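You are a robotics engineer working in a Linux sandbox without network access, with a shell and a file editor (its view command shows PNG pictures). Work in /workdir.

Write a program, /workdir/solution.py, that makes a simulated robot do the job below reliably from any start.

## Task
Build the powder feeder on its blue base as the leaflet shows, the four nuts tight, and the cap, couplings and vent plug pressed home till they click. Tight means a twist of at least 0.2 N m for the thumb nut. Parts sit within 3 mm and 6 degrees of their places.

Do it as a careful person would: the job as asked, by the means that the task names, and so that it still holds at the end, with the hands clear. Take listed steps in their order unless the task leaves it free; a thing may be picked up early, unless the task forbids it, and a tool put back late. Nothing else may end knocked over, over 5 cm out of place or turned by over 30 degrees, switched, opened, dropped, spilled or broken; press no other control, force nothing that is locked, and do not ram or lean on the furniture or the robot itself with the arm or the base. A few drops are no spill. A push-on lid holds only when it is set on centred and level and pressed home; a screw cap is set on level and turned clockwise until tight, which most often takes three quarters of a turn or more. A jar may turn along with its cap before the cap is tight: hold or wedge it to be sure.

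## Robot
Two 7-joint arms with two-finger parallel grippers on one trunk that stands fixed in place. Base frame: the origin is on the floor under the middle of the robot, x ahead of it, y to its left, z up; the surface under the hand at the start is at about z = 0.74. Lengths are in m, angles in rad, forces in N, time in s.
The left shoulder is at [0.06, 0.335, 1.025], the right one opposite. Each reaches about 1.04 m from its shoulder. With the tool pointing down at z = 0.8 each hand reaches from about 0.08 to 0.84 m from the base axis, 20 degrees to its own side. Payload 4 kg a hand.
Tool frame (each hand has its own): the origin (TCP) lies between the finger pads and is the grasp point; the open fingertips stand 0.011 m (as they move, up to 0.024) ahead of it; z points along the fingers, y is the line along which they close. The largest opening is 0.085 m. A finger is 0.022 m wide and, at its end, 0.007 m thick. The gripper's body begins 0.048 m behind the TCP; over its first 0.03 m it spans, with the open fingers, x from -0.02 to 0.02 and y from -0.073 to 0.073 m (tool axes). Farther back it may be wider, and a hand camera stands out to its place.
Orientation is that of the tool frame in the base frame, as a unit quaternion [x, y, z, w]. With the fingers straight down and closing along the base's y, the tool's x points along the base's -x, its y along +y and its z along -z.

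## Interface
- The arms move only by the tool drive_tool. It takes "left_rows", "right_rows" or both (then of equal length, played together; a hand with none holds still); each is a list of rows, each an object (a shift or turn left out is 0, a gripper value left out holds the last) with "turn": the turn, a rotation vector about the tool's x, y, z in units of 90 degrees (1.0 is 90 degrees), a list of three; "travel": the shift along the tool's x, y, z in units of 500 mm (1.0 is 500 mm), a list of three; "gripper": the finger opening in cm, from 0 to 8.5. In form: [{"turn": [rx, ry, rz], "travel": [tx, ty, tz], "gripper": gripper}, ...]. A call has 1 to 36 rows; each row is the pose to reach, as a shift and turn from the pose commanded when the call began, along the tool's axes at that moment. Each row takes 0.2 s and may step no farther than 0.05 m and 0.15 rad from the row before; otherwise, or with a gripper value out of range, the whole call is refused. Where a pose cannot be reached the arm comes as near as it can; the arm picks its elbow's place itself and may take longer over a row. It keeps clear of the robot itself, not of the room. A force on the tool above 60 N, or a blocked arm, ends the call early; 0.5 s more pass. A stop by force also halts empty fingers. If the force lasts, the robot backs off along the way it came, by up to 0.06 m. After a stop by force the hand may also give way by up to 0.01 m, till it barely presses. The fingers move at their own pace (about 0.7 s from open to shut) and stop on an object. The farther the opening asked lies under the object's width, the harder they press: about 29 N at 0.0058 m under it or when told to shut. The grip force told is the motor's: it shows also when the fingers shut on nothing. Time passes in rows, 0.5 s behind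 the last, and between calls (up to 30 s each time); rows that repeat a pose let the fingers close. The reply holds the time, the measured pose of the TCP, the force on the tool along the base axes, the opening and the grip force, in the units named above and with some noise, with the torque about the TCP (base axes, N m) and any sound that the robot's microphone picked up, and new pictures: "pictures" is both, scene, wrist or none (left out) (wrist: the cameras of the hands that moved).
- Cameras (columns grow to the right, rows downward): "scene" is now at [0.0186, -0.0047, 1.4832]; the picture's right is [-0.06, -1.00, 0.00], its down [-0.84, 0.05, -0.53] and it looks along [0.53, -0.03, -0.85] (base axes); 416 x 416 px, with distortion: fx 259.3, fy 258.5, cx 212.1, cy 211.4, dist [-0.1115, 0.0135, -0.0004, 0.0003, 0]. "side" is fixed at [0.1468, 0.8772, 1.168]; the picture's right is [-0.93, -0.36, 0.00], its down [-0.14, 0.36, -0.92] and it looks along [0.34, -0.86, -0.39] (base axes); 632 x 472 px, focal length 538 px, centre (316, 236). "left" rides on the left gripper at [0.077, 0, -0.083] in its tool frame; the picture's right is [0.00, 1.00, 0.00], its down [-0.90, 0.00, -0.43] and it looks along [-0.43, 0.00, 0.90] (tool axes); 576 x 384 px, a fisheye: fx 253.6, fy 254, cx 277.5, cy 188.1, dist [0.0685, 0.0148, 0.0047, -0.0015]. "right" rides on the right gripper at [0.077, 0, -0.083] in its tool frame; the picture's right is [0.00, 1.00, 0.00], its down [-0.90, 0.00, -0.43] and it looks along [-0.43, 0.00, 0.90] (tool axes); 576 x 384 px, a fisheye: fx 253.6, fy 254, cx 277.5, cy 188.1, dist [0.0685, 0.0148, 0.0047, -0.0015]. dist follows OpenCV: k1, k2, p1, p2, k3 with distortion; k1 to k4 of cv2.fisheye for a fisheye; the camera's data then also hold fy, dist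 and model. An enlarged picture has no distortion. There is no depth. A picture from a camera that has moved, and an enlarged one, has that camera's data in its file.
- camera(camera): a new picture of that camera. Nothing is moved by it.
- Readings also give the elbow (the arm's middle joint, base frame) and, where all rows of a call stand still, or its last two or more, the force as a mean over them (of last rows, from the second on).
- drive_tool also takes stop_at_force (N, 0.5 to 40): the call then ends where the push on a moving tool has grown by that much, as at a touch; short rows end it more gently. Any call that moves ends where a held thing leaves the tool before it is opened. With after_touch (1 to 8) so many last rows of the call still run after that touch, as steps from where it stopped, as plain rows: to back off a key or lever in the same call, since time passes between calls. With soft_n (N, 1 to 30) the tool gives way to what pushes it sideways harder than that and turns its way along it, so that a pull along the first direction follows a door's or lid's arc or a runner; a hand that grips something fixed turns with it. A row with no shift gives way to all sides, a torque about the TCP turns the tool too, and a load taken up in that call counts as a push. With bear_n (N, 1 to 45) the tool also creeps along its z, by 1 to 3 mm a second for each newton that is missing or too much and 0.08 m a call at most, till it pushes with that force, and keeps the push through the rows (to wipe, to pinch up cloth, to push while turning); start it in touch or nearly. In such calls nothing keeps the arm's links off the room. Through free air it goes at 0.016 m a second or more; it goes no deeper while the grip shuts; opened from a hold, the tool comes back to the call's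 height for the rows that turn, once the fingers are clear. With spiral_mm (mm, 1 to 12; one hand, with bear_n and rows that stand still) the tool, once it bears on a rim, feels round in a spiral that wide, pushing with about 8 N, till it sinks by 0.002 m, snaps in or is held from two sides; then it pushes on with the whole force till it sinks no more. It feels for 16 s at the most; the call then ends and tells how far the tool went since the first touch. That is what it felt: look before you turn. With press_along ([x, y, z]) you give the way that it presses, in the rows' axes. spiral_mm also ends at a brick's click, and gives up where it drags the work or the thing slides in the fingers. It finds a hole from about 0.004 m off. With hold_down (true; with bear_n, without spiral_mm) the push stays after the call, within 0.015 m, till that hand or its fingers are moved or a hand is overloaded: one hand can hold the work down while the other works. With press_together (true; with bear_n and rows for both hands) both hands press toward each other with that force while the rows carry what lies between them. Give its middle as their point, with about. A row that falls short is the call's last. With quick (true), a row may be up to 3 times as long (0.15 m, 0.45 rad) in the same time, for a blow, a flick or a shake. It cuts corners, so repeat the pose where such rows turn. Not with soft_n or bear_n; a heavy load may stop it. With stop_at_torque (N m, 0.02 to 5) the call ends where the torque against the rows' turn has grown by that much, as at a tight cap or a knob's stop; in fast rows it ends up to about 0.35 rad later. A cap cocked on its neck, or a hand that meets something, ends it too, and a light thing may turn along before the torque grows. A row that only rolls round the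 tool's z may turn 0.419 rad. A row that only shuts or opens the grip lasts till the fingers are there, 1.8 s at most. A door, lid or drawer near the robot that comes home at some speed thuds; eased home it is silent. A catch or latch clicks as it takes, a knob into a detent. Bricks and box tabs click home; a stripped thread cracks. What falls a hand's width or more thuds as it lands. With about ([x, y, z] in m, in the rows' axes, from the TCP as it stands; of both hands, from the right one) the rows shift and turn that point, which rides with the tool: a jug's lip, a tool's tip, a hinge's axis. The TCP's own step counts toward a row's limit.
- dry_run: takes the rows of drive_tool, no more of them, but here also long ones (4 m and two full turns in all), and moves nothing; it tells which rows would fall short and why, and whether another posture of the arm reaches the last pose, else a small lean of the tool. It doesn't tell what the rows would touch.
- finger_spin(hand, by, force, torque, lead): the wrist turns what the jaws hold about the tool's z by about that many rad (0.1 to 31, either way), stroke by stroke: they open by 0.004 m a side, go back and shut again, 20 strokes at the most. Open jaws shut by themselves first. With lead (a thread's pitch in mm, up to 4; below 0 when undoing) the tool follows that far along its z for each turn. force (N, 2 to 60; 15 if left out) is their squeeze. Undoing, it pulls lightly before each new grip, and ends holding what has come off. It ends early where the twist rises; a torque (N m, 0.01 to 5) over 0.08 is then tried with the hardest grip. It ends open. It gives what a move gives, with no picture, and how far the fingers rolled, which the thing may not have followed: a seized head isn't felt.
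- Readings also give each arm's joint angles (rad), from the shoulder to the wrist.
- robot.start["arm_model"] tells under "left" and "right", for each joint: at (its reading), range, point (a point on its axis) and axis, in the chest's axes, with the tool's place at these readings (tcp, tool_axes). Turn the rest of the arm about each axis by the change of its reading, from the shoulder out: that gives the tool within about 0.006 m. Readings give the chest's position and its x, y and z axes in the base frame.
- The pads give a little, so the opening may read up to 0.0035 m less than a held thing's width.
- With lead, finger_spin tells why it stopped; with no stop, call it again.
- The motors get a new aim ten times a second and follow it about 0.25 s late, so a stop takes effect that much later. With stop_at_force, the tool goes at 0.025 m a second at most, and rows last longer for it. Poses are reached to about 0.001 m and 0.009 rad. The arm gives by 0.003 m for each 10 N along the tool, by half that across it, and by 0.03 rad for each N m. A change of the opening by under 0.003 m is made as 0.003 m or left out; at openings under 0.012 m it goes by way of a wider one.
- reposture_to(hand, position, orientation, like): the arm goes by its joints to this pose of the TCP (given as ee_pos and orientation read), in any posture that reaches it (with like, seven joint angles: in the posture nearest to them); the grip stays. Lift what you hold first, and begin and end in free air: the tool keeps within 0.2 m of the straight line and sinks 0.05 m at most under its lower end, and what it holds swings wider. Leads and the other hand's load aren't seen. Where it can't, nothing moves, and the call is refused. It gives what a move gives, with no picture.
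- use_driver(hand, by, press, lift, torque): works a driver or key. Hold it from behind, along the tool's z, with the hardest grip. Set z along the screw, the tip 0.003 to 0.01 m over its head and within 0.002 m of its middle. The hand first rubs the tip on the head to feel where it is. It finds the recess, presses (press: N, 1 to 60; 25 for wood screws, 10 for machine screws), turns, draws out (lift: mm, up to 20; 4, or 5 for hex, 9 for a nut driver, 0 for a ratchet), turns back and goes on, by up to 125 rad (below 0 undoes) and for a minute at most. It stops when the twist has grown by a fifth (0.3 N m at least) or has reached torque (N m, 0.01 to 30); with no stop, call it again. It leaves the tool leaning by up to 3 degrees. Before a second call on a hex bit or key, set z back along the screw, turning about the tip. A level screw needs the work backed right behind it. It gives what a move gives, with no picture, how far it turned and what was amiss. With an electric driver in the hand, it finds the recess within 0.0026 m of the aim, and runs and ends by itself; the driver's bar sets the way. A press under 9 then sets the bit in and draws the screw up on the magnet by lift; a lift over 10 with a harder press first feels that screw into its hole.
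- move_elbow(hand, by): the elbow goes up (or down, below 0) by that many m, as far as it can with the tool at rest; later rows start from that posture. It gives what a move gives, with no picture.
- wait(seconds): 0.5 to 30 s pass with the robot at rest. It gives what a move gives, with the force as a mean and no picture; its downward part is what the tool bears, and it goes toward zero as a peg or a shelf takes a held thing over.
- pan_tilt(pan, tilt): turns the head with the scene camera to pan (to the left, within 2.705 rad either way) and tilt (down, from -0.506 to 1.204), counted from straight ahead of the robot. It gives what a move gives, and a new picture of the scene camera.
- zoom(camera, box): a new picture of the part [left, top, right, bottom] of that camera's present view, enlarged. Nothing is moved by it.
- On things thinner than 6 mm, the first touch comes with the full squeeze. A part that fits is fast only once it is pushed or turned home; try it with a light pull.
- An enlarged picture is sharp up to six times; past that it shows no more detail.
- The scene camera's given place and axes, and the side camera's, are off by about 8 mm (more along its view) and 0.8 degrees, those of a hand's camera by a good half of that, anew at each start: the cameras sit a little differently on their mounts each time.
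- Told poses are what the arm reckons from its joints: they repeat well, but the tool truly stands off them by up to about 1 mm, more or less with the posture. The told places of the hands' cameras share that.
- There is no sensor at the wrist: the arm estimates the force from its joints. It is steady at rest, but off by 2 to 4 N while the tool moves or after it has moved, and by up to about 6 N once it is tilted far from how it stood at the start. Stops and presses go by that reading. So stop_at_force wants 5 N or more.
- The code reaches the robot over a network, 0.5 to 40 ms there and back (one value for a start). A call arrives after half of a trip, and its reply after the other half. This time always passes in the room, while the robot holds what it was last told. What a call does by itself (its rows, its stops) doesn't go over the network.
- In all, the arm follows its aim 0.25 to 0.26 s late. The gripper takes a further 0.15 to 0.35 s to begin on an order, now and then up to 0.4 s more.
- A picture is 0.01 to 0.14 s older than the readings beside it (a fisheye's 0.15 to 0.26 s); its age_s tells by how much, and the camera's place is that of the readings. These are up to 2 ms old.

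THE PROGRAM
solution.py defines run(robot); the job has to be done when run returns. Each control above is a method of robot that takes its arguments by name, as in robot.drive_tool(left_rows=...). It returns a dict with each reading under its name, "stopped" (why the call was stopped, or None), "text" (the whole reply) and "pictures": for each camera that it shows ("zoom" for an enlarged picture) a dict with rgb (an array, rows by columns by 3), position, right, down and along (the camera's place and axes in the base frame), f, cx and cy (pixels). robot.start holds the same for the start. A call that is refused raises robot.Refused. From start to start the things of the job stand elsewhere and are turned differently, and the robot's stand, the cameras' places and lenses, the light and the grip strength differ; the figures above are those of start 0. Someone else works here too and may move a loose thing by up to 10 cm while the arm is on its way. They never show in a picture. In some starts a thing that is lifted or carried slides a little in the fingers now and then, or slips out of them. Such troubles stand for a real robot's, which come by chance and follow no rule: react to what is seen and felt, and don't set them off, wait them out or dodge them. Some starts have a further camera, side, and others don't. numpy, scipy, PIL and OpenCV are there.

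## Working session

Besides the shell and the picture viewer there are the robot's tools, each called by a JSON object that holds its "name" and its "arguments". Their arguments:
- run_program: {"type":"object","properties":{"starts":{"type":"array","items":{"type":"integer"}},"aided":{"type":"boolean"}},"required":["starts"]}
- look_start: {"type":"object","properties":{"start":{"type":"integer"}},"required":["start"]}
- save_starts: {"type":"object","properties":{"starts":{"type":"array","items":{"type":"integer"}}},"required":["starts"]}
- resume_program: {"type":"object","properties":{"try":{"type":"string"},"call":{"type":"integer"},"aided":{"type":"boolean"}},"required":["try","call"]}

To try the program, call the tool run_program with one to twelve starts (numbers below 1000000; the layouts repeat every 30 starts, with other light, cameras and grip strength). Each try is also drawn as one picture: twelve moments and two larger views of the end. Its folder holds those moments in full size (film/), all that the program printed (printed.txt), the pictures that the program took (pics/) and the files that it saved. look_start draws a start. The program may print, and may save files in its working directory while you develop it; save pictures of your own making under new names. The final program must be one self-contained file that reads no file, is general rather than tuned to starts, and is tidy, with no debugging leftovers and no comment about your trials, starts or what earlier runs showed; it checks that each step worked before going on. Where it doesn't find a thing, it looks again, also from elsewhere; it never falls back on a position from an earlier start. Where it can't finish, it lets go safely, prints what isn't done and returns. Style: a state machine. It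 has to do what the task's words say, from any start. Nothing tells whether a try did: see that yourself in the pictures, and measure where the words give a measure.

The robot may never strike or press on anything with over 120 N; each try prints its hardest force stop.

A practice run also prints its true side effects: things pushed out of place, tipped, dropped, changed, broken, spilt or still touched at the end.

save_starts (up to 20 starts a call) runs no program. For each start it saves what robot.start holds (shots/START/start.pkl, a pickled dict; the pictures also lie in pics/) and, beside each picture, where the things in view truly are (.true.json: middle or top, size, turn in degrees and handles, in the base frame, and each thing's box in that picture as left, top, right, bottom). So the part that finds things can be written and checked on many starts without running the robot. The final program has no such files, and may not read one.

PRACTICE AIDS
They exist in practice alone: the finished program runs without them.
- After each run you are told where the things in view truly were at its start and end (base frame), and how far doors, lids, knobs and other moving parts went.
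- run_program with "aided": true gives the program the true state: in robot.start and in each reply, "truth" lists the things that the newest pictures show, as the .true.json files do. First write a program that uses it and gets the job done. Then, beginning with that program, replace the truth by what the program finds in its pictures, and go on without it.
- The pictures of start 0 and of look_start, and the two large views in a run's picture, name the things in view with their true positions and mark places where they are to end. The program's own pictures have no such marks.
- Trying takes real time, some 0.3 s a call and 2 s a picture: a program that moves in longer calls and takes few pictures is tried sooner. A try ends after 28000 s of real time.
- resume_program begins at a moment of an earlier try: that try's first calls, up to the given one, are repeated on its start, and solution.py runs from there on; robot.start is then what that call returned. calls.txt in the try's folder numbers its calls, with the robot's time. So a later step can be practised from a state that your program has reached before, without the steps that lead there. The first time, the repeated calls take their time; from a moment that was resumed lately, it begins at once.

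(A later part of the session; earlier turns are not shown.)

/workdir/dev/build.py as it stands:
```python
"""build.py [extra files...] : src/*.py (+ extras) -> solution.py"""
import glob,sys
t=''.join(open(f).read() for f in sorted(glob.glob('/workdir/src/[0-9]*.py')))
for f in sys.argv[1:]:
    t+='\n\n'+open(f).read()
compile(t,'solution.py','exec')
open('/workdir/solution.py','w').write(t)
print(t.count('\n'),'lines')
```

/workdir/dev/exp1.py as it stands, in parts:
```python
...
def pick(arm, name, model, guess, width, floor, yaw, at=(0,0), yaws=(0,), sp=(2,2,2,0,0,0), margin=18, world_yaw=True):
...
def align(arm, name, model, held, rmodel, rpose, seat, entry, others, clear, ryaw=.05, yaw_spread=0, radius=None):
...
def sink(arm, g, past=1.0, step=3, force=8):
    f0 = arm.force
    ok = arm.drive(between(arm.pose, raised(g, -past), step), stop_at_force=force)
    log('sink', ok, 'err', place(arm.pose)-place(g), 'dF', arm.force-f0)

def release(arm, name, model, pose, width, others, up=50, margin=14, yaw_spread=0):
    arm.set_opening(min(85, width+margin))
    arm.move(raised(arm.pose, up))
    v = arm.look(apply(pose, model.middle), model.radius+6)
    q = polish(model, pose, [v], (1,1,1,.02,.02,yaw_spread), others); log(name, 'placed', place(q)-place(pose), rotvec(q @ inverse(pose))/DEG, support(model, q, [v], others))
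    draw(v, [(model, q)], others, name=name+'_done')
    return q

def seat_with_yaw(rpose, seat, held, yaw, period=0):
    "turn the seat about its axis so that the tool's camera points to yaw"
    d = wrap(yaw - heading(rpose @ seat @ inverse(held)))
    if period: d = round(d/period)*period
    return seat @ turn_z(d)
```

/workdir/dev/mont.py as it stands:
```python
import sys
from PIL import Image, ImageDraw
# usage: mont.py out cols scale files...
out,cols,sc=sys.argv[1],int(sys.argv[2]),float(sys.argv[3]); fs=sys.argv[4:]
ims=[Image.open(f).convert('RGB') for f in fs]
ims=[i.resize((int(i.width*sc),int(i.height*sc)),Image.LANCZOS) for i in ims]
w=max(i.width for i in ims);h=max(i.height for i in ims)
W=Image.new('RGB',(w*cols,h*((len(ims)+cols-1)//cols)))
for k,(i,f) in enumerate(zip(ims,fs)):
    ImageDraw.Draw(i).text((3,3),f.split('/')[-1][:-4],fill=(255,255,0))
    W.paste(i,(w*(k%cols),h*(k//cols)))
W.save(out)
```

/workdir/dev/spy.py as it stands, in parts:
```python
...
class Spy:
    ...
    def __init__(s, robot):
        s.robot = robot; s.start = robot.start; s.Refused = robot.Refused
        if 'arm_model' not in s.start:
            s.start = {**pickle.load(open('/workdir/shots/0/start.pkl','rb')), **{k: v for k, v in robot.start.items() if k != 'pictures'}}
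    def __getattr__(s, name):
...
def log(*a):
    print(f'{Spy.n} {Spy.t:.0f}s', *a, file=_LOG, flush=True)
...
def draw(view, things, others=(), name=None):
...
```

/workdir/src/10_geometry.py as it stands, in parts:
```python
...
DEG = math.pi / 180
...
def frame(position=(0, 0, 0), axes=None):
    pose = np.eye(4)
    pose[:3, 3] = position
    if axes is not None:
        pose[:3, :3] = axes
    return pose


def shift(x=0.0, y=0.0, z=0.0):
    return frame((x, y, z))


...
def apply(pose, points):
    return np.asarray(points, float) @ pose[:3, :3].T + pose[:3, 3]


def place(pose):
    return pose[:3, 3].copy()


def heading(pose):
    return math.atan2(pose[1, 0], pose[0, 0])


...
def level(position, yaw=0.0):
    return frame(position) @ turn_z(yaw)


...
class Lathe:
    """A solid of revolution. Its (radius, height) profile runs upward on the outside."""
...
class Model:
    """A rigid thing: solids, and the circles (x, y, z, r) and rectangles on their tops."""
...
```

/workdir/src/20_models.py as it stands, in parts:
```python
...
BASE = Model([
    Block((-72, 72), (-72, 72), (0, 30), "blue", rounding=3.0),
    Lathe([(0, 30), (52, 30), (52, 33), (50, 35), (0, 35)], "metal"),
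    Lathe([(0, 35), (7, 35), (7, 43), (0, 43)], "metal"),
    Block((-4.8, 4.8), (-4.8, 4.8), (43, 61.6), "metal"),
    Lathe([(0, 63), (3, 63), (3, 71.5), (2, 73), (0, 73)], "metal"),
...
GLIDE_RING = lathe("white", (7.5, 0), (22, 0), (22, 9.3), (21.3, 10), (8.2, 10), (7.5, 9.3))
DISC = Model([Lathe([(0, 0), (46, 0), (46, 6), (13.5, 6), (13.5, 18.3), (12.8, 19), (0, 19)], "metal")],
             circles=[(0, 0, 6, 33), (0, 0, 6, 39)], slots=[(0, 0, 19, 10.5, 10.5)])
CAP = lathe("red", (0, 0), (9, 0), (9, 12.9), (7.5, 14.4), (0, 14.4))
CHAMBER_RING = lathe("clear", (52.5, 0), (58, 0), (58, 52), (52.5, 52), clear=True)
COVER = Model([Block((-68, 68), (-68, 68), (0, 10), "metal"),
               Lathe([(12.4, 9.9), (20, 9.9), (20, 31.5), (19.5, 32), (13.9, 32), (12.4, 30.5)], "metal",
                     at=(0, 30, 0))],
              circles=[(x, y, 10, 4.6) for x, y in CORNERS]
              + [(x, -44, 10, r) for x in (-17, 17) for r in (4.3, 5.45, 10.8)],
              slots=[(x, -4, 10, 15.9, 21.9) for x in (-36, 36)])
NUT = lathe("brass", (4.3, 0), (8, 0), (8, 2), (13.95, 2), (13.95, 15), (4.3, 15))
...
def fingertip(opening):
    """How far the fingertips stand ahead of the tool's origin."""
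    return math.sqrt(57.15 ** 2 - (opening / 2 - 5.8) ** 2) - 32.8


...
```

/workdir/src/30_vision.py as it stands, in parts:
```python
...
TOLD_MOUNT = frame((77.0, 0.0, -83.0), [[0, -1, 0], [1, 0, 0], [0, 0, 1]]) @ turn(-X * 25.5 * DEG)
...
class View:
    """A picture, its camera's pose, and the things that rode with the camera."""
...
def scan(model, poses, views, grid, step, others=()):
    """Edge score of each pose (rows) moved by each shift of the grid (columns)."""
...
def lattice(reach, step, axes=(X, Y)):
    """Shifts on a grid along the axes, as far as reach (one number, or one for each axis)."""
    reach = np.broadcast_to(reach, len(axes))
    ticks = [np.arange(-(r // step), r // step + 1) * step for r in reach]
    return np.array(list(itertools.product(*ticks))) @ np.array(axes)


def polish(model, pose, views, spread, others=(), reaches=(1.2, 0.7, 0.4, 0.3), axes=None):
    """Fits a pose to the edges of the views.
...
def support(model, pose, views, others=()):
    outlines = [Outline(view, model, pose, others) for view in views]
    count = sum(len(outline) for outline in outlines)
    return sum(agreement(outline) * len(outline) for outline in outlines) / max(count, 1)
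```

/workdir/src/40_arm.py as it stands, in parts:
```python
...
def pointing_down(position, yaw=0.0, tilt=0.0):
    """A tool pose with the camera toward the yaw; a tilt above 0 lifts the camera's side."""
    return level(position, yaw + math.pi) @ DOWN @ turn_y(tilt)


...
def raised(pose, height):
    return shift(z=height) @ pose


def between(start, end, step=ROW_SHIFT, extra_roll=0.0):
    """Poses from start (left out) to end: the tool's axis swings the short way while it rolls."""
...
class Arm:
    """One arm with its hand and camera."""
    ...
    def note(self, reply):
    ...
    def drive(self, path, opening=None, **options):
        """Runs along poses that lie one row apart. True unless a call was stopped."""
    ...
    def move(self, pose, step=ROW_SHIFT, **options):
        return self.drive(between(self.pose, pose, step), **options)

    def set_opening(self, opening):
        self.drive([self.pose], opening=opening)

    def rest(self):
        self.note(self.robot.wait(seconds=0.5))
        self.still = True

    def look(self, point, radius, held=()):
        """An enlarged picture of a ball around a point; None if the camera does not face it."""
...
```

View /tmp/m.png

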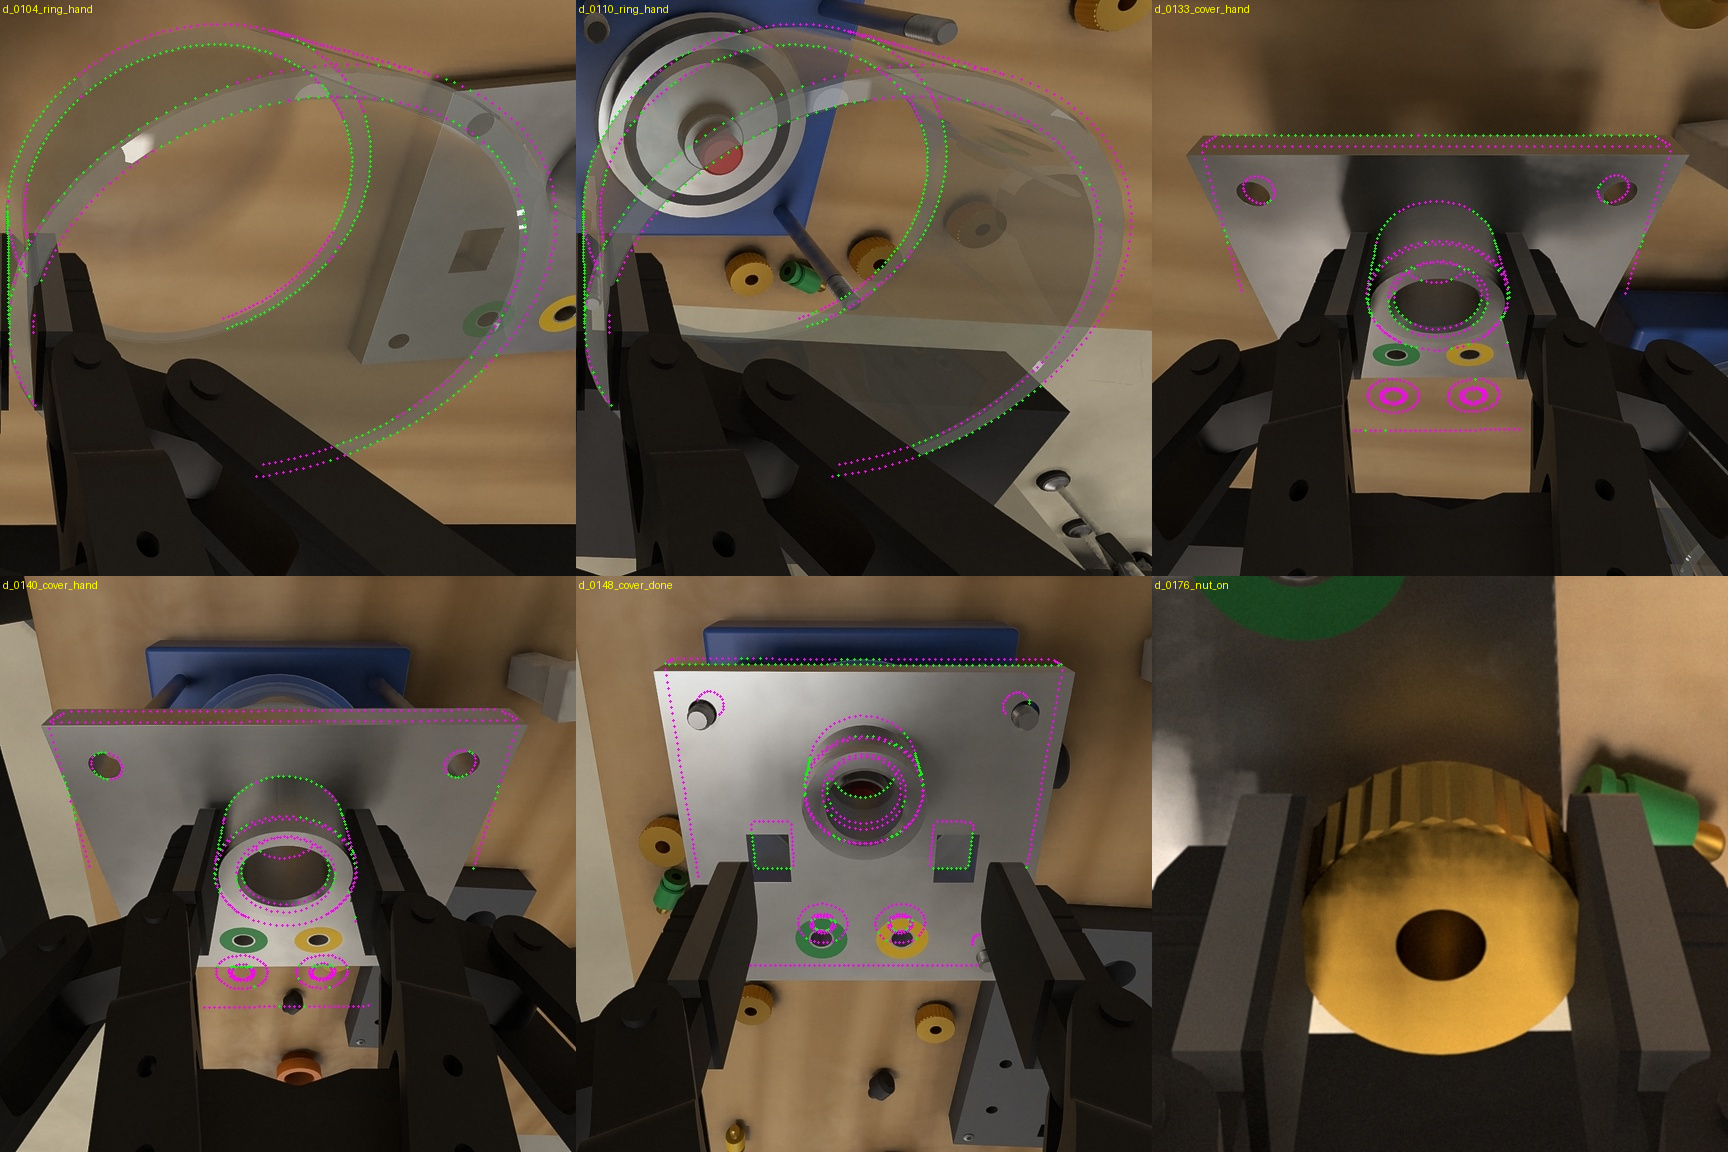

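```bash
cd /workdir && cat > dev/exp1_run.py <<'E'
def run(robot):
    robot = Spy(robot)
    L, R = Arm(robot, 'left'), Arm(robot, 'right')
    M = pickle.load(open('/workdir/runs/010_start0/mounts.pkl', 'rb')); L.mount, R.mount = M['left'], M['right']
    for a in (L, R):
        a.rest(); a.camera_offset = place(View(robot.camera(camera=a.side)['pictures'][a.side]).tool) - place(a.pose)
    base = level((400.5,-100,740), 3.8*DEG)
    others = [(GLIDE_RING, base @ shift(z=35)), (DISC, base @ shift(z=45)), (CAP, base @ shift(z=64)), (CHAMBER_RING, base @ shift(z=30))]
    log('COVER')
    held = pick(L, 'cover', COVER, level((484.4,71.5,740), -84.2*DEG), 40, 12, 0*DEG, at=(0,30), sp=(2,2,2,0,0,.1), world_yaw=False)
    seat = shift(z=82)
    base, held, g = align(L, 'cover', COVER, held, BASE, base, seat, 25, others, 920, yaw_spread=.03)
    sink(L, g, step=2)
    cover = release(L, 'cover', COVER, base @ seat, 40, [(BASE, base)]+others, up=60, yaw_spread=.03)
    others.append((COVER, cover))
    L.move(frame((330,380,1000), L.pose[:3,:3]))
    log('NUT')
    held = pick(R, 'nut', NUT, level((470,-305,740)), 28, 2.5, 0)
    seat = seat_with_yaw(base, shift(-54,-54,92), held, 0)
    base, held, g = align(R, 'nut', NUT, held, BASE, base, seat, 15, others, 900, radius=50)
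    sink(R, g, step=1, force=5)
    v = R.look(place(R.pose @ held), 30); draw(v, [], name='nut_on')
    for k in range(4):
        R.note(robot.finger_spin(hand='right', by=20, force=15, torque=0.3, lead=1.25))
        log('z', place(R.pose)-place(g), R.reply['stopped'], [k for k in R.reply if not k.startswith(('left_','right_'))])
        v = R.look(place(R.pose @ held), 30); draw(v, [], name='nut_spun')
        if R.reply['stopped']: break
    log('END')
E
python dev/build.py dev/spy.py dev/exp1.py dev/exp1_run.py
```

```text
971 lines
```

{"name": "resume_program", "arguments": {"try": "runs/011_start0", "call": 118}}

```text
start 0: the program crashed; ended at 118 s after 0 calls; force stops 0; side effects: none; picture: runs/012_start0/film.png
truly, at the start (base frame, m): feeder drive base middle [0.418, -0.099, 0.793], turned 4.0 degrees; glide ring middle [0.378, 0.251, 0.745], turned 87.0 degrees; metering disc middle [0.336, 0.384, 0.749], turned -155.0 degrees; chamber ring middle [0.514, 0.247, 0.766], turned 96.0 degrees; chamber cover middle [0.484, 0.071, 0.756], turned -84.0 degrees; white spreader shoe middle [0.549, -0.036, 0.767], turned 12.0 degrees; black suction shoe middle [0.638, -0.089, 0.767], turned 132.0 degrees; hopper funnel middle [0.579, -0.536, 0.768], turned 176.0 degrees; stirrer cone middle [0.603, 0.004, 0.776], turned -147.0 degrees; sight tube middle [0.547, 0.363, 0.768], turned -105.0 degrees; powder sieve middle [0.457, -0.507, 0.75], turned -44.0 degrees; hopper lid middle [0.711, -0.313, 0.75], turned 27.0 degrees; red hub cap middle [0.31, 0.04, 0.747], turned -86.0 degrees; thumb nut middle [0.47, -0.305, 0.747], turned -135.0 degrees; thumb nut middle [0.307, -0.241, 0.747], turned 141.0 degrees; thumb nut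 middle [0.289, -0.161, 0.747], turned -4.0 degrees
truly, at the end (base frame, m): feeder drive base middle [0.418, -0.099, 0.793], turned 4.0 degrees; glide ring middle [0.401, -0.1, 0.78], turned 87.0 degrees; metering disc middle [0.4, -0.1, 0.794], turned -175.0 degrees; chamber ring middle [0.4, -0.1, 0.796], turned 99.0 degrees; chamber cover middle [0.484, 0.071, 0.756], turned -84.0 degrees; white spreader shoe middle [0.549, -0.036, 0.767], turned 12.0 degrees; black suction shoe middle [0.638, -0.089, 0.767], turned 132.0 degrees; hopper funnel middle [0.579, -0.536, 0.768], turned 176.0 degrees; stirrer cone middle [0.603, 0.004, 0.776], turned -147.0 degrees; sight tube middle [0.547, 0.363, 0.768], turned -105.0 degrees; powder sieve middle [0.457, -0.507, 0.75], turned -44.0 degrees; hopper lid middle [0.711, -0.313, 0.75], turned 27.0 degrees; red hub cap middle [0.4, -0.1, 0.812], turned -85.0 degrees; thumb nut middle [0.47, -0.305, 0.747], turned -135.0 degrees; thumb nut middle [0.307, -0.241, 0.747], turned 141.0 degrees; thumb nut middle [0.289, -0.161, 0.747], turned -4.0 degrees
Traceback (most recent call last):
  File "solution.py", line 946, in run
    L, R = Arm(robot, 'left'), Arm(robot, 'right')
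           ~~~^^^^^^^^^^^^^^^
  File "solution.py", line 676, in __init__
    self.lens = View(robot.start["pictures"][side])
                     ~~~~~~~~~~~~~~~~~~~~~~~^^^^^^
KeyError: 'left'
```

```bash
cd /workdir; d=$(ls -d runs/* | tail -1); echo $d; grep -v "drive . n[0-9]*  .*\] $\|travel" $d/log.txt | cut -c1-420
```

```text
runs/012_start0
```

```bash
cd /workdir && python - <<'E'
p='/workdir/dev/spy.py'; t=open(p).read()
t=t.replace("if 'arm_model' not in s.start:","if 'left' not in s.start.get('pictures', {}):")
t=t.replace("**{k: v for k, v in robot.start.items() if k != 'pictures'}}","**{k: v for k, v in robot.wait(seconds=0.5).items() if k != 'pictures'}}")
open(p,'w').write(t)
E
python dev/build.py dev/spy.py dev/exp1.py dev/exp1_run.py
```

```text
971 lines
```

{"name": "resume_program", "arguments": {"try": "runs/011_start0", "call": 118}}

```text
start 0: the program ran to its end; ended at 409 s after 76 calls; force stops 0; side effects: none; picture: runs/013_start0/film.png
truly, at the start (base frame, m): feeder drive base middle [0.418, -0.099, 0.793], turned 4.0 degrees; glide ring middle [0.378, 0.251, 0.745], turned 87.0 degrees; metering disc middle [0.336, 0.384, 0.749], turned -155.0 degrees; chamber ring middle [0.514, 0.247, 0.766], turned 96.0 degrees; chamber cover middle [0.484, 0.071, 0.756], turned -84.0 degrees; white spreader shoe middle [0.549, -0.036, 0.767], turned 12.0 degrees; black suction shoe middle [0.638, -0.089, 0.767], turned 132.0 degrees; hopper funnel middle [0.579, -0.536, 0.768], turned 176.0 degrees; stirrer cone middle [0.603, 0.004, 0.776], turned -147.0 degrees; sight tube middle [0.547, 0.363, 0.768], turned -105.0 degrees; powder sieve middle [0.457, -0.507, 0.75], turned -44.0 degrees; hopper lid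 middle [0.711, -0.313, 0.75], turned 27.0 degrees; red hub cap middle [0.31, 0.04, 0.747], turned -86.0 degrees; thumb nut middle [0.47, -0.305, 0.747], turned -135.0 degrees; thumb nut middle [0.307, -0.241, 0.747], turned 141.0 degrees; thumb nut middle [0.289, -0.161, 0.747], turned -4.0 degrees
truly, at the end (base frame, m): feeder drive base middle [0.418, -0.099, 0.793], turned 4.0 degrees; metering disc middle [0.4, -0.101, 0.794], turned -175.0 degrees; chamber ring middle [0.4, -0.1, 0.796], turned 100.0 degrees; chamber cover middle [0.399, -0.101, 0.842], turned 4.0 degrees; white spreader shoe middle [0.549, -0.036, 0.767], turned 12.0 degrees; black suction shoe middle [0.638, -0.089, 0.767], turned 132.0 degrees; hopper funnel middle [0.579, -0.536, 0.768], turned 176.0 degrees; stirrer cone middle [0.603, 0.004, 0.776], turned -147.0 degrees; sight tube middle [0.547, 0.363, 0.768], turned -105.0 degrees; powder sieve middle [0.457, -0.507, 0.75], turned -44.0 degrees; hopper lid middle [0.711, -0.313, 0.75], turned 27.0 degrees; red hub cap middle [0.4, -0.1, 0.812], turned -85.0 degrees; thumb nut middle [0.35, -0.158, 0.839], turned 33.0 degrees; thumb nut middle [0.307, -0.241, 0.747], turned 141.0 degrees; thumb nut middle [0.289, -0.161, 0.747], turned -4.0 degrees; thumb nut middle [0.337, -0.294, 0.747], turned -88.0 degrees
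```

```bash
cd /workdir; d=$(ls -d runs/* | tail -1); echo $d; grep -v "drive . n[0-9]*  .*\] $\|travel" $d/log.txt | cut -c1-420
```

```text
runs/013_start0
4 121s COVER
8 127s cover top [484.35  70.94 740.41] z-axis[0. 0.] yaw -84.2 0.9241680637266292
11 129s cover obl [484.55  71.08 739.92] z-axis[0. 0.] yaw -84.2 0.8680323275883332
11 129s cover both [484.51  71.03 740.04] z-axis[0. 0.] yaw -84.1 0.8825353145871538 0.8570876421361402
12 130s    gap 8 err [ 0.35 -0.71  0.  ] [-1.34 -1.49 -3.63]
13 130s    gap 0 err [-0.55  0.69 -0.5 ] [-1.34 -1.49 -3.63]
16 133s cover shut [483.83  71.22 740.04] z-axis[0. 0.] yaw -84.2 0.7950446083284571 w 40.0
16 133s held [ 0.08 30.12 34.09]
19 134s cover in hand: free [ 0.08 -0.09 -0.09] [ 0.12 -0.37 -0.04] 0.8082561214552731 tight [ 0.06 -0.08 -0.03] [ 0.04 -0.35 -0.02] 0.8039788725457667
23 140s cover recv top [ 401.12 -100.3   740.48] z-axis[0. 0.] yaw 3.9 0.7916397007118877
26 142s cover in hand: free [-0.03  0.06 -0.02] [ 0.11 -0.02  0.03] 0.8188238543647195 tight [-0.05  0.05  0.01] [0.04 0.01 0.05] 0.8119078495220502
27 142s cover recv obl [ 400.98 -100.55  740.21] z-axis[0. 0.] yaw 3.8 0.5877110696128928
27 142s cover recv both [ 401.09 -100.3   740.57] z-axis[0. 0.] yaw 3.9 0.7993313473701636 0.5926297744623875
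28 143s    gap 31 err [-0.85  0.27 -0.  ] [ 1.91 -1.91  3.84]
29 144s    gap 26.5 err [ 0.45 -0.53 -0.6 ] [-2.18 -0.05 -4.15]
30 147s   drive l n14 {'stop_at_force': 8} [398.8 -70.  866.1] F [-0.6  0.1 -2.6] w40.0 g28 j [ 1.47  1.02 -1.23] stopped in row 12 (left hand): the force on the tool changed by as much as was asked; the commanded pose now lies on the row's line, as far along as the tool got
30 147s sink False err [-0.05  0.37  9.4 ] dF [-1.   1.6  1.9]
34 150s cover placed [-0.16  0.5  -0.34] [ 0.09 -0.41 -0.29] 0.8495648192235977
35 153s NUT
39 160s nut top [ 470.21 -303.75  739.38] z-axis[0. 0.] yaw 0.0 0.8720697780345374
42 163s nut obl [ 469.05 -303.6   739.2 ] z-axis[0. 0.] yaw 0.0 0.8190448377468467
42 163s nut both [ 470.13 -303.72  740.74] z-axis[0. 0.] yaw 0.0 0.8258232646190629 0.7471645759658118
43 164s    gap 8 err [ 0.37  0.22 -0.3 ] [ 2.  8. -2.]
44 165s    gap 0 err [-0.73  0.22  0.3 ] [-6. -2.  0.]
47 168s nut shut [ 469.77 -303.5   740.74] z-axis[0. 0.] yaw 0.0 0.724161436276691 w 26.4
47 168s held [ 0.26 -0.2  26.84]
50 169s nut in hand: free [-0.58  0.03  0.83] [-0.07 -0.46  0.  ] 0.7325974138083189 tight [ 0.2  -0.    0.03] [-0.   -0.74  0.01] 0.7103772112119195
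54 174s nut recv top [399.6  -99.84 740.45] z-axis[0. 0.] yaw 4.0 0.9273576704722016
57 176s nut in hand: free [-0.67  0.13  0.47] [-0.31  0.41 -0.  ] 0.7822551013812801 tight [-0.15  0.06 -0.01] [-0.01 -0.04  0.  ] 0.768020696391644
58 176s nut recv obl [399.53 -99.82 740.69] z-axis[0. 0.] yaw 3.8 0.754521348812105
58 176s nut recv both [399.6  -99.82 740.26] z-axis[0. 0.] yaw 4.0 0.906190146534353 0.529675338319651
59 177s    gap 21 err [ 0.26 -1.23 -0.13] [ 3.86  1.75 -3.21]
60 178s    gap 16.5 err [0.66 1.27 0.37] [-4.09  1.78  6.83]
61 180s   drive r n18 {'stop_at_force': 5} [ 349.2 -157.2  866.5] F [1.1 0.1 2.7] w26.4 g29 j [ 2.09  0.75 -0.95] stopped in row 10 (right hand): the force on the tool changed by as much as was asked; the commanded pose now lies on the row's line, as far along as the tool got
61 180s sink False err [-0.24  0.17  7.37] dF [2.8 0.8 1.4]
64 248s   finge r n0 {'hand': 'right', 'by': 20, 'force': 15, 'torque': 0.3, 'lead': 1.25} [ 349.2 -157.7  860.9] F [-0.2  0.4 -0.4] w40.8 g0 j [ 2.15  1.04 -3.06] fingers rolled: 16.057 | strokes: 6
64 248s z [-0.24 -0.33  1.77] None ['stopped', 'text', 'time', 'chest position', 'chest axes', 'head pan, tilt', 'fingers rolled', 'strokes', 'pictures']
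67 310s   finge r n0 {'hand': 'right', 'by': 20, 'force': 15, 'torque': 0.3, 'lead': 1.25} [ 349.3 -157.9  857.6] F [ 0.2  1.  -0.6] w40.8 g0 j [ 2.17  1.   -3.06] fingers rolled: 12.566 | strokes: 5
67 310s z [-0.14 -0.53 -1.53] None ['stopped', 'text', 'time', 'chest position', 'chest axes', 'head pan, tilt', 'fingers rolled', 'strokes', 'pictures']
70 390s   finge r n0 {'hand': 'right', 'by': 20, 'force': 15, 'torque': 0.3, 'lead': 1.25} [ 349.  -157.4  855.5] F [-1.1  0.4  0.4] w40.4 g0 j [ 2.16  0.67 -0.94] fingers rolled: 9.547 | strokes: 8 | stopped: it turns too hard, or the strokes slip, at about 0.24 N m
70 390s z [-0.44 -0.03 -3.63] it turns too hard, or the strokes slip, at about 0.24 N m ['stopped', 'text', 'time', 'chest position', 'chest axes', 'head pan, tilt', 'fingers rolled', 'strokes', 'pictures']
73 408s   finge r n0 {'hand': 'right', 'by': 20, 'force': 15, 'torque': 0.3, 'lead': 1.25} [ 349.  -157.4  855.3] F [-0.5 -0.2  0.3] w40.8 g0 j [ 2.17  0.68 -1.38] fingers rolled: 1.204 | strokes: 2 | stopped: the twist at the wrist rose to the torque asked for
73 408s z [-0.44 -0.03 -3.83] the twist at the wrist rose to the torque asked for ['stopped', 'text', 'time', 'chest position', 'chest axes', 'head pan, tilt', 'fingers rolled', 'strokes', 'pictures']
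75 410s END
```

```bash
cd /workdir && cat >> dev/devlib.py <<'E'
import json
def load_view(run,n,mount=None,riders=()):
    f=glob.glob(f'/workdir/runs/{run:03d}_*/pics/{n:03d}_zoom.png')[0]
    d=json.load(open(f[:-3]+'json')); d['rgb']=np.array(Image.open(f).convert('RGB'))
    return View(d,TOLD_MOUNT if mount is None else mount,riders)
E
ls runs/013_start0/*.jpg runs/013_start0/pics | tr '\n' ' '; python dev/mont.py /tmp/m.png 4 0.8 runs/013_start0/d_*cover_hand.jpg runs/013_start0/d_*cover_done.jpg runs/013_start0/d_*nut_on.jpg runs/013_start0/d_*nut_spun.jpg
```

```text
runs/013_start0/d_0008_cover_top.jpg runs/013_start0/d_0011_cover_obl.jpg runs/013_start0/d_0019_cover_hand.jpg runs/013_start0/d_0023_cover_rtop.jpg runs/013_start0/d_0026_cover_hand.jpg runs/013_start0/d_0027_cover_robl.jpg runs/013_start0/d_0034_cover_done.jpg runs/013_start0/d_0039_nut_top.jpg runs/013_start0/d_0042_nut_obl.jpg runs/013_start0/d_0050_nut_hand.jpg runs/013_start0/d_0054_nut_rtop.jpg runs/013_start0/d_0057_nut_hand.jpg runs/013_start0/d_0058_nut_robl.jpg runs/013_start0/d_0063_nut_on.jpg runs/013_start0/d_0066_nut_spun.jpg runs/013_start0/d_0069_nut_spun.jpg runs/013_start0/d_0072_nut_spun.jpg runs/013_start0/d_0075_nut_spun.jpg  runs/013_start0/pics: 139_zoom.json 139_zoom.png 142_left.json 142_left.png 144_right.json 144_right.png 149_zoom.json 149_zoom.png 152_zoom.json 152_zoom.png 158_zoom.json 158_zoom.png 161_zoom.json 161_zoom.png 166_zoom.json 166_zoom.png 169_zoom.json 169_zoom.png 170_zoom.json 170_zoom.png 178_zoom.json 178_zoom.png 184_zoom.json 184_zoom.png 187_zoom.json 187_zoom.png 193_zoom.json 193_zoom.png 196_zoom.json 196_zoom.png 200_zoom.json 200_zoom.png 204_zoom.json 204_zoom.png 205_zoom.json 205_zoom.png 210_zoom.json 210_zoom.png 214_zoom.json 214_zoom.png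 218_zoom.json 218_zoom.png 222_zoom.json 222_zoom.png 225_zoom.json 225_zoom.png 
```

View /tmp/m.png

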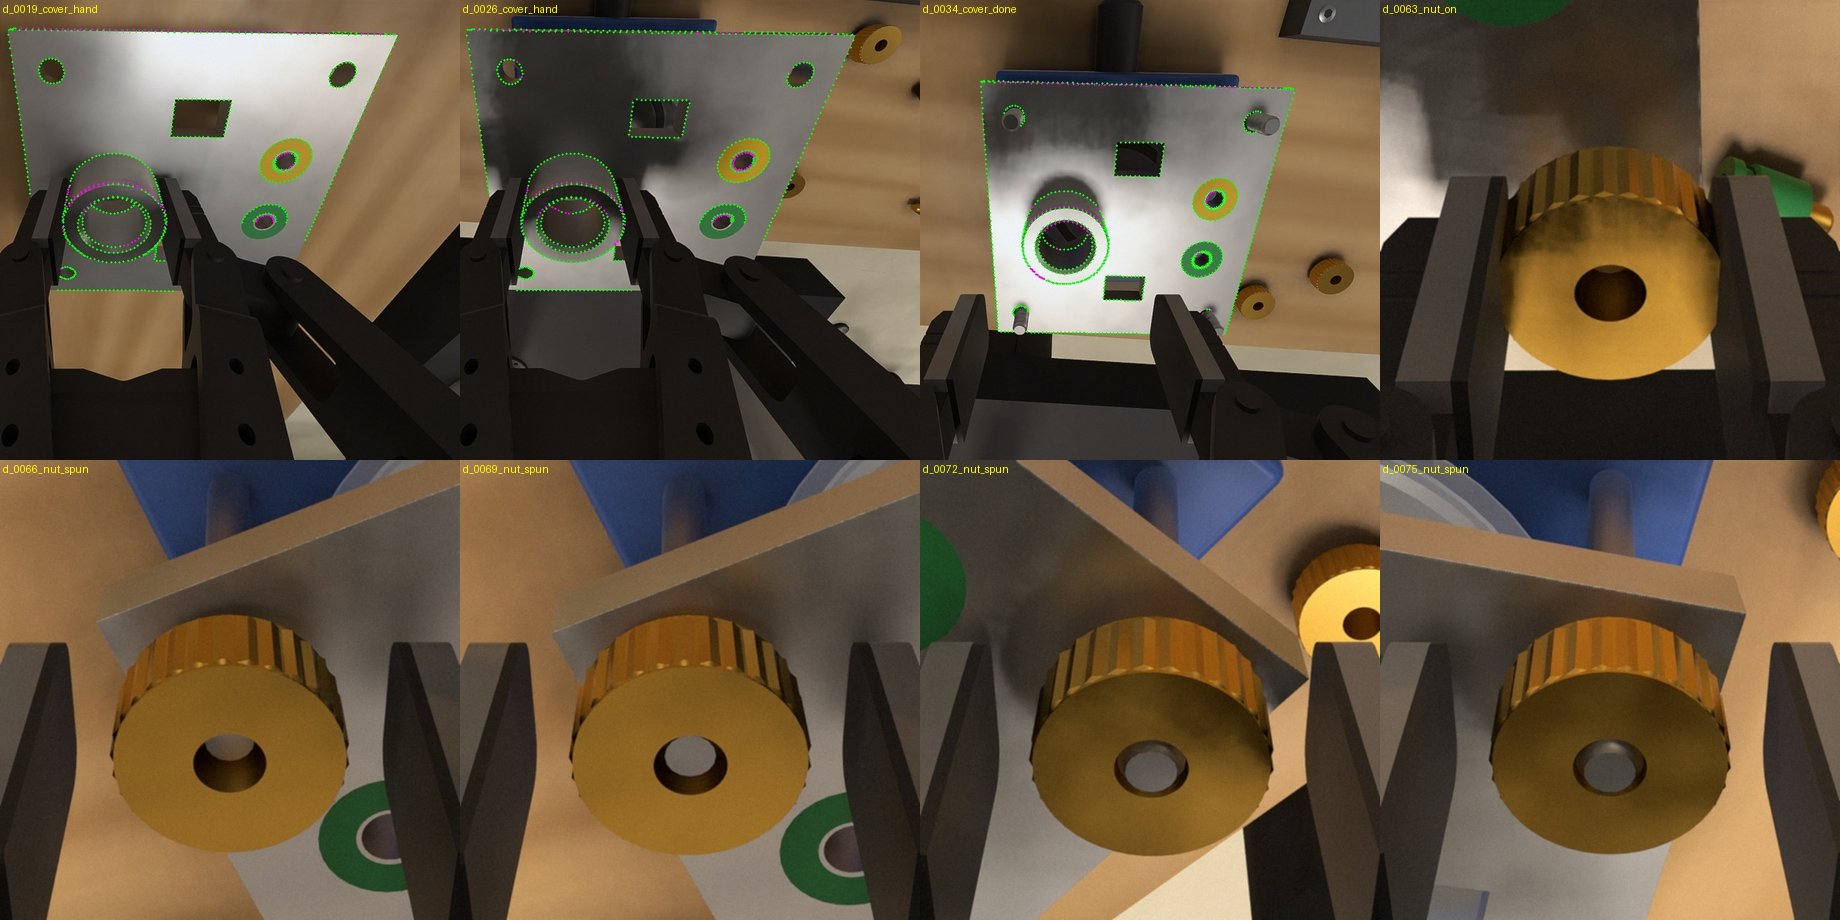

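```bash
cd /workdir && cat > /tmp/t2.py <<'E'
exec(open('/workdir/dev/devlib.py').read())
M=pickle.load(open('/workdir/runs/010_start0/mounts.pkl','rb'))
top=Model([Lathe([(4.3,3),(13.8,3),(13.8,15),(4.3,15)],'b')])
for n in (210,214,218,222,225):
    v=load_view(13,n,M['right'])
    p0=level(place(v.tool)-Z*26.8)
    g=lattice(3,.5,(X,Y,Z)); sc=scan(top,[p0],[v],g,.5); p=polish(top,frame(g[sc.argmax()])@p0,[v],(1,1,1,0,0,0))
    print(n,place(p),place(v.tool),support(top,p,[v]))
for r in (11,):
    print(sorted(os.listdir(glob.glob('/workdir/runs/011*')[0]+'/pics'))[::2])
E
python /tmp/t2.py; grep -n zoom runs/011_start0/calls.txt | tr '\n' ' '
```

```text
210 [ 349.24 -156.58  839.33] [ 350.13 -156.4   867.34] 0.7951644185678396
214 [ 350.07 -157.15  835.66] [ 349.98 -157.05  861.44] 0.836886478404379
218 [ 349.8  -157.12  833.45] [ 350.22 -157.42  858.04] 0.8357058847564095
222 [ 349.64 -156.65  831.71] [ 349.56 -156.96  856.18] 0.832746282574378
225 [ 349.83 -156.58  831.05] [ 349.79 -156.86  855.7 ] 0.8178877562454897
['000_left.json', '000_right.json', '000_scene.json', '000_side.json', '006_zoom.json', '009_zoom.json', '015_zoom.json', '018_zoom.json', '023_zoom.json', '026_zoom.json', '027_zoom.json', '036_zoom.json', '041_zoom.json', '044_zoom.json', '050_zoom.json', '053_zoom.json', '058_zoom.json', '061_zoom.json', '062_zoom.json', '071_zoom.json', '074_zoom.json', '078_zoom.json', '084_zoom.json', '087_zoom.json', '091_zoom.json', '094_zoom.json', '095_zoom.json', '105_zoom.json', '108_zoom.json', '112_zoom.json', '117_zoom.json', '121_zoom.json', '125_zoom.json', '128_zoom.json', '129_zoom.json', '137_zoom.json', '142_zoom.json', '145_zoom.json', '150_zoom.json', '154_zoom.json', '158_zoom.json', '162_zoom.json', '163_zoom.json', '171_zoom.json', '177_zoom.json',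 '180_zoom.json', '186_zoom.json', '189_zoom.json', '192_zoom.json', '196_zoom.json', '197_zoom.json', '202_zoom.json']
5:5 9.1 s zoom 8:8 11.8 s zoom 13:13 15.7 s zoom 16:16 17.6 s zoom 20:20 22.5 s zoom 23:23 25.3 s zoom 24:24 25.4 s zoom 31:31 33.9 s zoom 35:35 39.4 s zoom 38:38 41.6 s zoom 43:43 45.4 s zoom 46:46 47.2 s zoom 50:50 52.4 s zoom 53:53 54.9 s zoom 54:54 55.0 s zoom 61:61 62.5 s zoom 64:64 65.7 s zoom 67:67 68.3 s zoom 72:72 72.7 s zoom 75:75 74.5 s zoom 78:78 77.8 s zoom 81:81 80.3 s zoom 82:82 80.4 s zoom 90:90 90.2 s zoom 93:93 94.0 s zoom 96:96 96.3 s zoom 101:101 100.2 s zoom 104:104 102.0 s zoom 107:107 106.4 s zoom 110:110 108.9 s zoom 111:111 109.0 s zoom 118:118 118.4 s zoom 122:122 121.9 s zoom 125:125 124.4 s zoom 130:130 128.1 s zoom 133:133 130.1 s zoom 137:137 135.4 s zoom 140:140 137.9 s zoom 141:141 138.1 s zoom 148:148 145.3 s zoom 153:153 155.6 s zoom 156:156 158.2 s zoom 161:161 162.6 s zoom 164:164 164.4 s zoom 167:167 168.0 s zoom 170:170 170.3 s zoom 171:171 170.4 s zoom 176:176 174.9 s zoom 
```

```bash
cd /workdir
sed -n '175,184p' runs/013_start0/calls.txt
cat >> dev/exp1.py <<'E'

def roll_rows(arm, angle, travel=0.0, step=0.41, opening=None, lead_in=0, **kw):
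    n = max(1, math.ceil(abs(angle)/step))
    rows = [{'turn': [0,0,angle*t/(90*DEG)], 'travel': [0,0,travel*t/500]} for t in [0]*lead_in+list(np.arange(1,n+1)/n)]
    if opening is not None: rows[0]['gripper'] = opening/10
    try:
        arm.note(arm.robot.drive_tool(**{f'{arm.side}_rows': rows}, **kw))
    except arm.robot.Refused as e:
        log('refused', e); arm.note(arm.robot.drive_tool(**{f'{arm.side}_rows': rows}, quick=True, **kw))
    log('   roll %.2f' % arm.roll, 'torque', np.array(arm.reply[arm.side+'_ft_torque'])*1000, np.array(arm.reply[arm.side+'_joint angles']))

NUT2 = Model([Lathe([(4.3,3),(13.8,3),(13.8,15),(4.3,15)],'b')])
def nut_height(arm, axis, z):
    v = arm.look(axis + Z*(z+10), 26)
    p0 = level(axis + Z*z)
    g = lattice((1,1,3),.5,(X,Y,Z)); sc = scan(NUT2,[p0],[v],g,.5); p = polish(NUT2, frame(g[sc.argmax()]) @ p0, [v], (.2,.2,1,0,0,0))
    log('nut at', place(p)-axis, support(NUT2,p,[v]), 'tool', place(arm.pose)-axis); draw(v, [(NUT2,p)], name='nut')
    return p[2,3]-axis[2]

def run_down(arm, axis, z, until, torque):
    "axis: stud axis at the seat's level; z: nut above it"
    for k in range(9):
        arm.set_opening(36)
        roll_rows(arm, -2.85-arm.roll)
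        goal = pointing_down(axis + Z*(z + 3.5 + fingertip(27)), heading(arm.pose))
        arm.move(goal)
        z = nut_height(arm, axis, z)
        if z < until+0.15: break
        angle = min(5.7, (z-until)*2*math.pi/1.25)
        arm.set_opening(20)
        r0 = arm.roll
        roll_rows(arm, angle, angle*1.25/2/math.pi + (1 if k == 0 else 0), stop_at_torque=torque)
        z -= (arm.roll-r0)*1.25/2/math.pi
        if arm.reply['stopped']: break
    return z

def tighten(arm, torque):
    for k in range(2):
        arm.set_opening(36); roll_rows(arm, -1.0-arm.roll); arm.set_opening(0)
        roll_rows(arm, 0)
        roll_rows(arm, 2.0, step=0.07, stop_at_torque=torque)
        nut_height(arm, place(arm.pose)*[1,1,0]+Z*832.6, 0)
    arm.set_opening(40)
E
cat > dev/exp1_run.py <<'E'
def run(robot):
    robot = Spy(robot)
    L, R = Arm(robot, 'left'), Arm(robot, 'right')
    M = pickle.load(open('/workdir/runs/010_start0/mounts.pkl', 'rb')); L.mount, R.mount = M['left'], M['right']
    for a in (L, R):
        a.rest(); a.camera_offset = place(View(robot.camera(camera=a.side)['pictures'][a.side]).tool) - place(a.pose)
    base = level((399.6,-99.8,740.5), 3.9*DEG)
    others = [(COVER, base @ shift(z=82)), (CHAMBER_RING, base @ shift(z=30))]
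    run_down(R, apply(base, (-54,-54,92)), 6.8, 0.4, 0.1)
    R.move(raised(R.pose, 50))
    held = pick(R, 'nut', NUT2, level((307,-241,740)), 27, 3.5, 0)
    seat = seat_with_yaw(base, shift(54,54,92), held, 0)
    base, held, g = align(R, 'nut', NUT2, held, BASE, base, seat, 15, others, 900, radius=50)
    R.drive(between(R.pose, raised(g, 5.5), 2)); log('on', place(R.pose)-place(g))
    run_down(R, apply(base, (54,54,92)), 7, -1.5, 0.1)
    tighten(R, 0.3)
    log('END')
E
python dev/build.py dev/spy.py dev/exp1.py dev/exp1_run.py
```

```text
175 175.9 s wait
176 175.9 s zoom
177 176.0 s zoom
178 176.8 s drive_tool
179 177.5 s drive_tool
180 180.1 s drive_tool
181 181.1 s wait
182 181.1 s zoom
183 248.3 s finger_spin
184 249.3 s wait
1003 lines
```

{"name": "resume_program", "arguments": {"try": "runs/013_start0", "call": 182}}

```text
start 0: the program ran to its end; ended at 280 s after 74 calls; force stops 0; side effects: none; picture: runs/014_start0/film.png
truly, at the start (base frame, m): feeder drive base middle [0.418, -0.099, 0.793], turned 4.0 degrees; glide ring middle [0.378, 0.251, 0.745], turned 87.0 degrees; metering disc middle [0.336, 0.384, 0.749], turned -155.0 degrees; chamber ring middle [0.514, 0.247, 0.766], turned 96.0 degrees; chamber cover middle [0.484, 0.071, 0.756], turned -84.0 degrees; white spreader shoe middle [0.549, -0.036, 0.767], turned 12.0 degrees; black suction shoe middle [0.638, -0.089, 0.767], turned 132.0 degrees; hopper funnel middle [0.579, -0.536, 0.768], turned 176.0 degrees; stirrer cone middle [0.603, 0.004, 0.776], turned -147.0 degrees; sight tube middle [0.547, 0.363, 0.768], turned -105.0 degrees; powder sieve middle [0.457, -0.507, 0.75], turned -44.0 degrees; hopper lid middle [0.711, -0.313, 0.75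], turned 27.0 degrees; red hub cap middle [0.31, 0.04, 0.747], turned -86.0 degrees; thumb nut middle [0.47, -0.305, 0.747], turned -135.0 degrees; thumb nut middle [0.307, -0.241, 0.747], turned 141.0 degrees; thumb nut middle [0.289, -0.161, 0.747], turned -4.0 degrees
truly, at the end (base frame, m): feeder drive base middle [0.416, -0.1, 0.793], turned 2.0 degrees; metering disc middle [0.398, -0.101, 0.794], turned -177.0 degrees; chamber ring middle [0.398, -0.101, 0.796], turned 97.0 degrees; chamber cover middle [0.397, -0.101, 0.838], turned 2.0 degrees; white spreader shoe middle [0.549, -0.036, 0.767], turned 12.0 degrees; black suction shoe middle [0.638, -0.089, 0.767], turned 132.0 degrees; hopper funnel middle [0.579, -0.536, 0.768], turned 176.0 degrees; stirrer cone middle [0.603, 0.004, 0.776], turned -147.0 degrees; sight tube middle [0.547, 0.363, 0.768], turned -105.0 degrees; powder sieve middle [0.457, -0.507, 0.75], turned -44.0 degrees; hopper lid middle [0.711, -0.313, 0.75], turned 27.0 degrees; red hub cap middle [0.398, -0.101, 0.812], turned -87.0 degrees; thumb nut middle [0.472, -0.328, 0.747], turned -135.0 degrees; thumb nut middle [0.45, -0.045, 0.846], turned 153.0 degrees; thumb nut middle [0.289, -0.161, 0.747], turned -4.0 degrees; thumb nut middle [0.337, -0.294, 0.747], turned -88.0 degrees
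```

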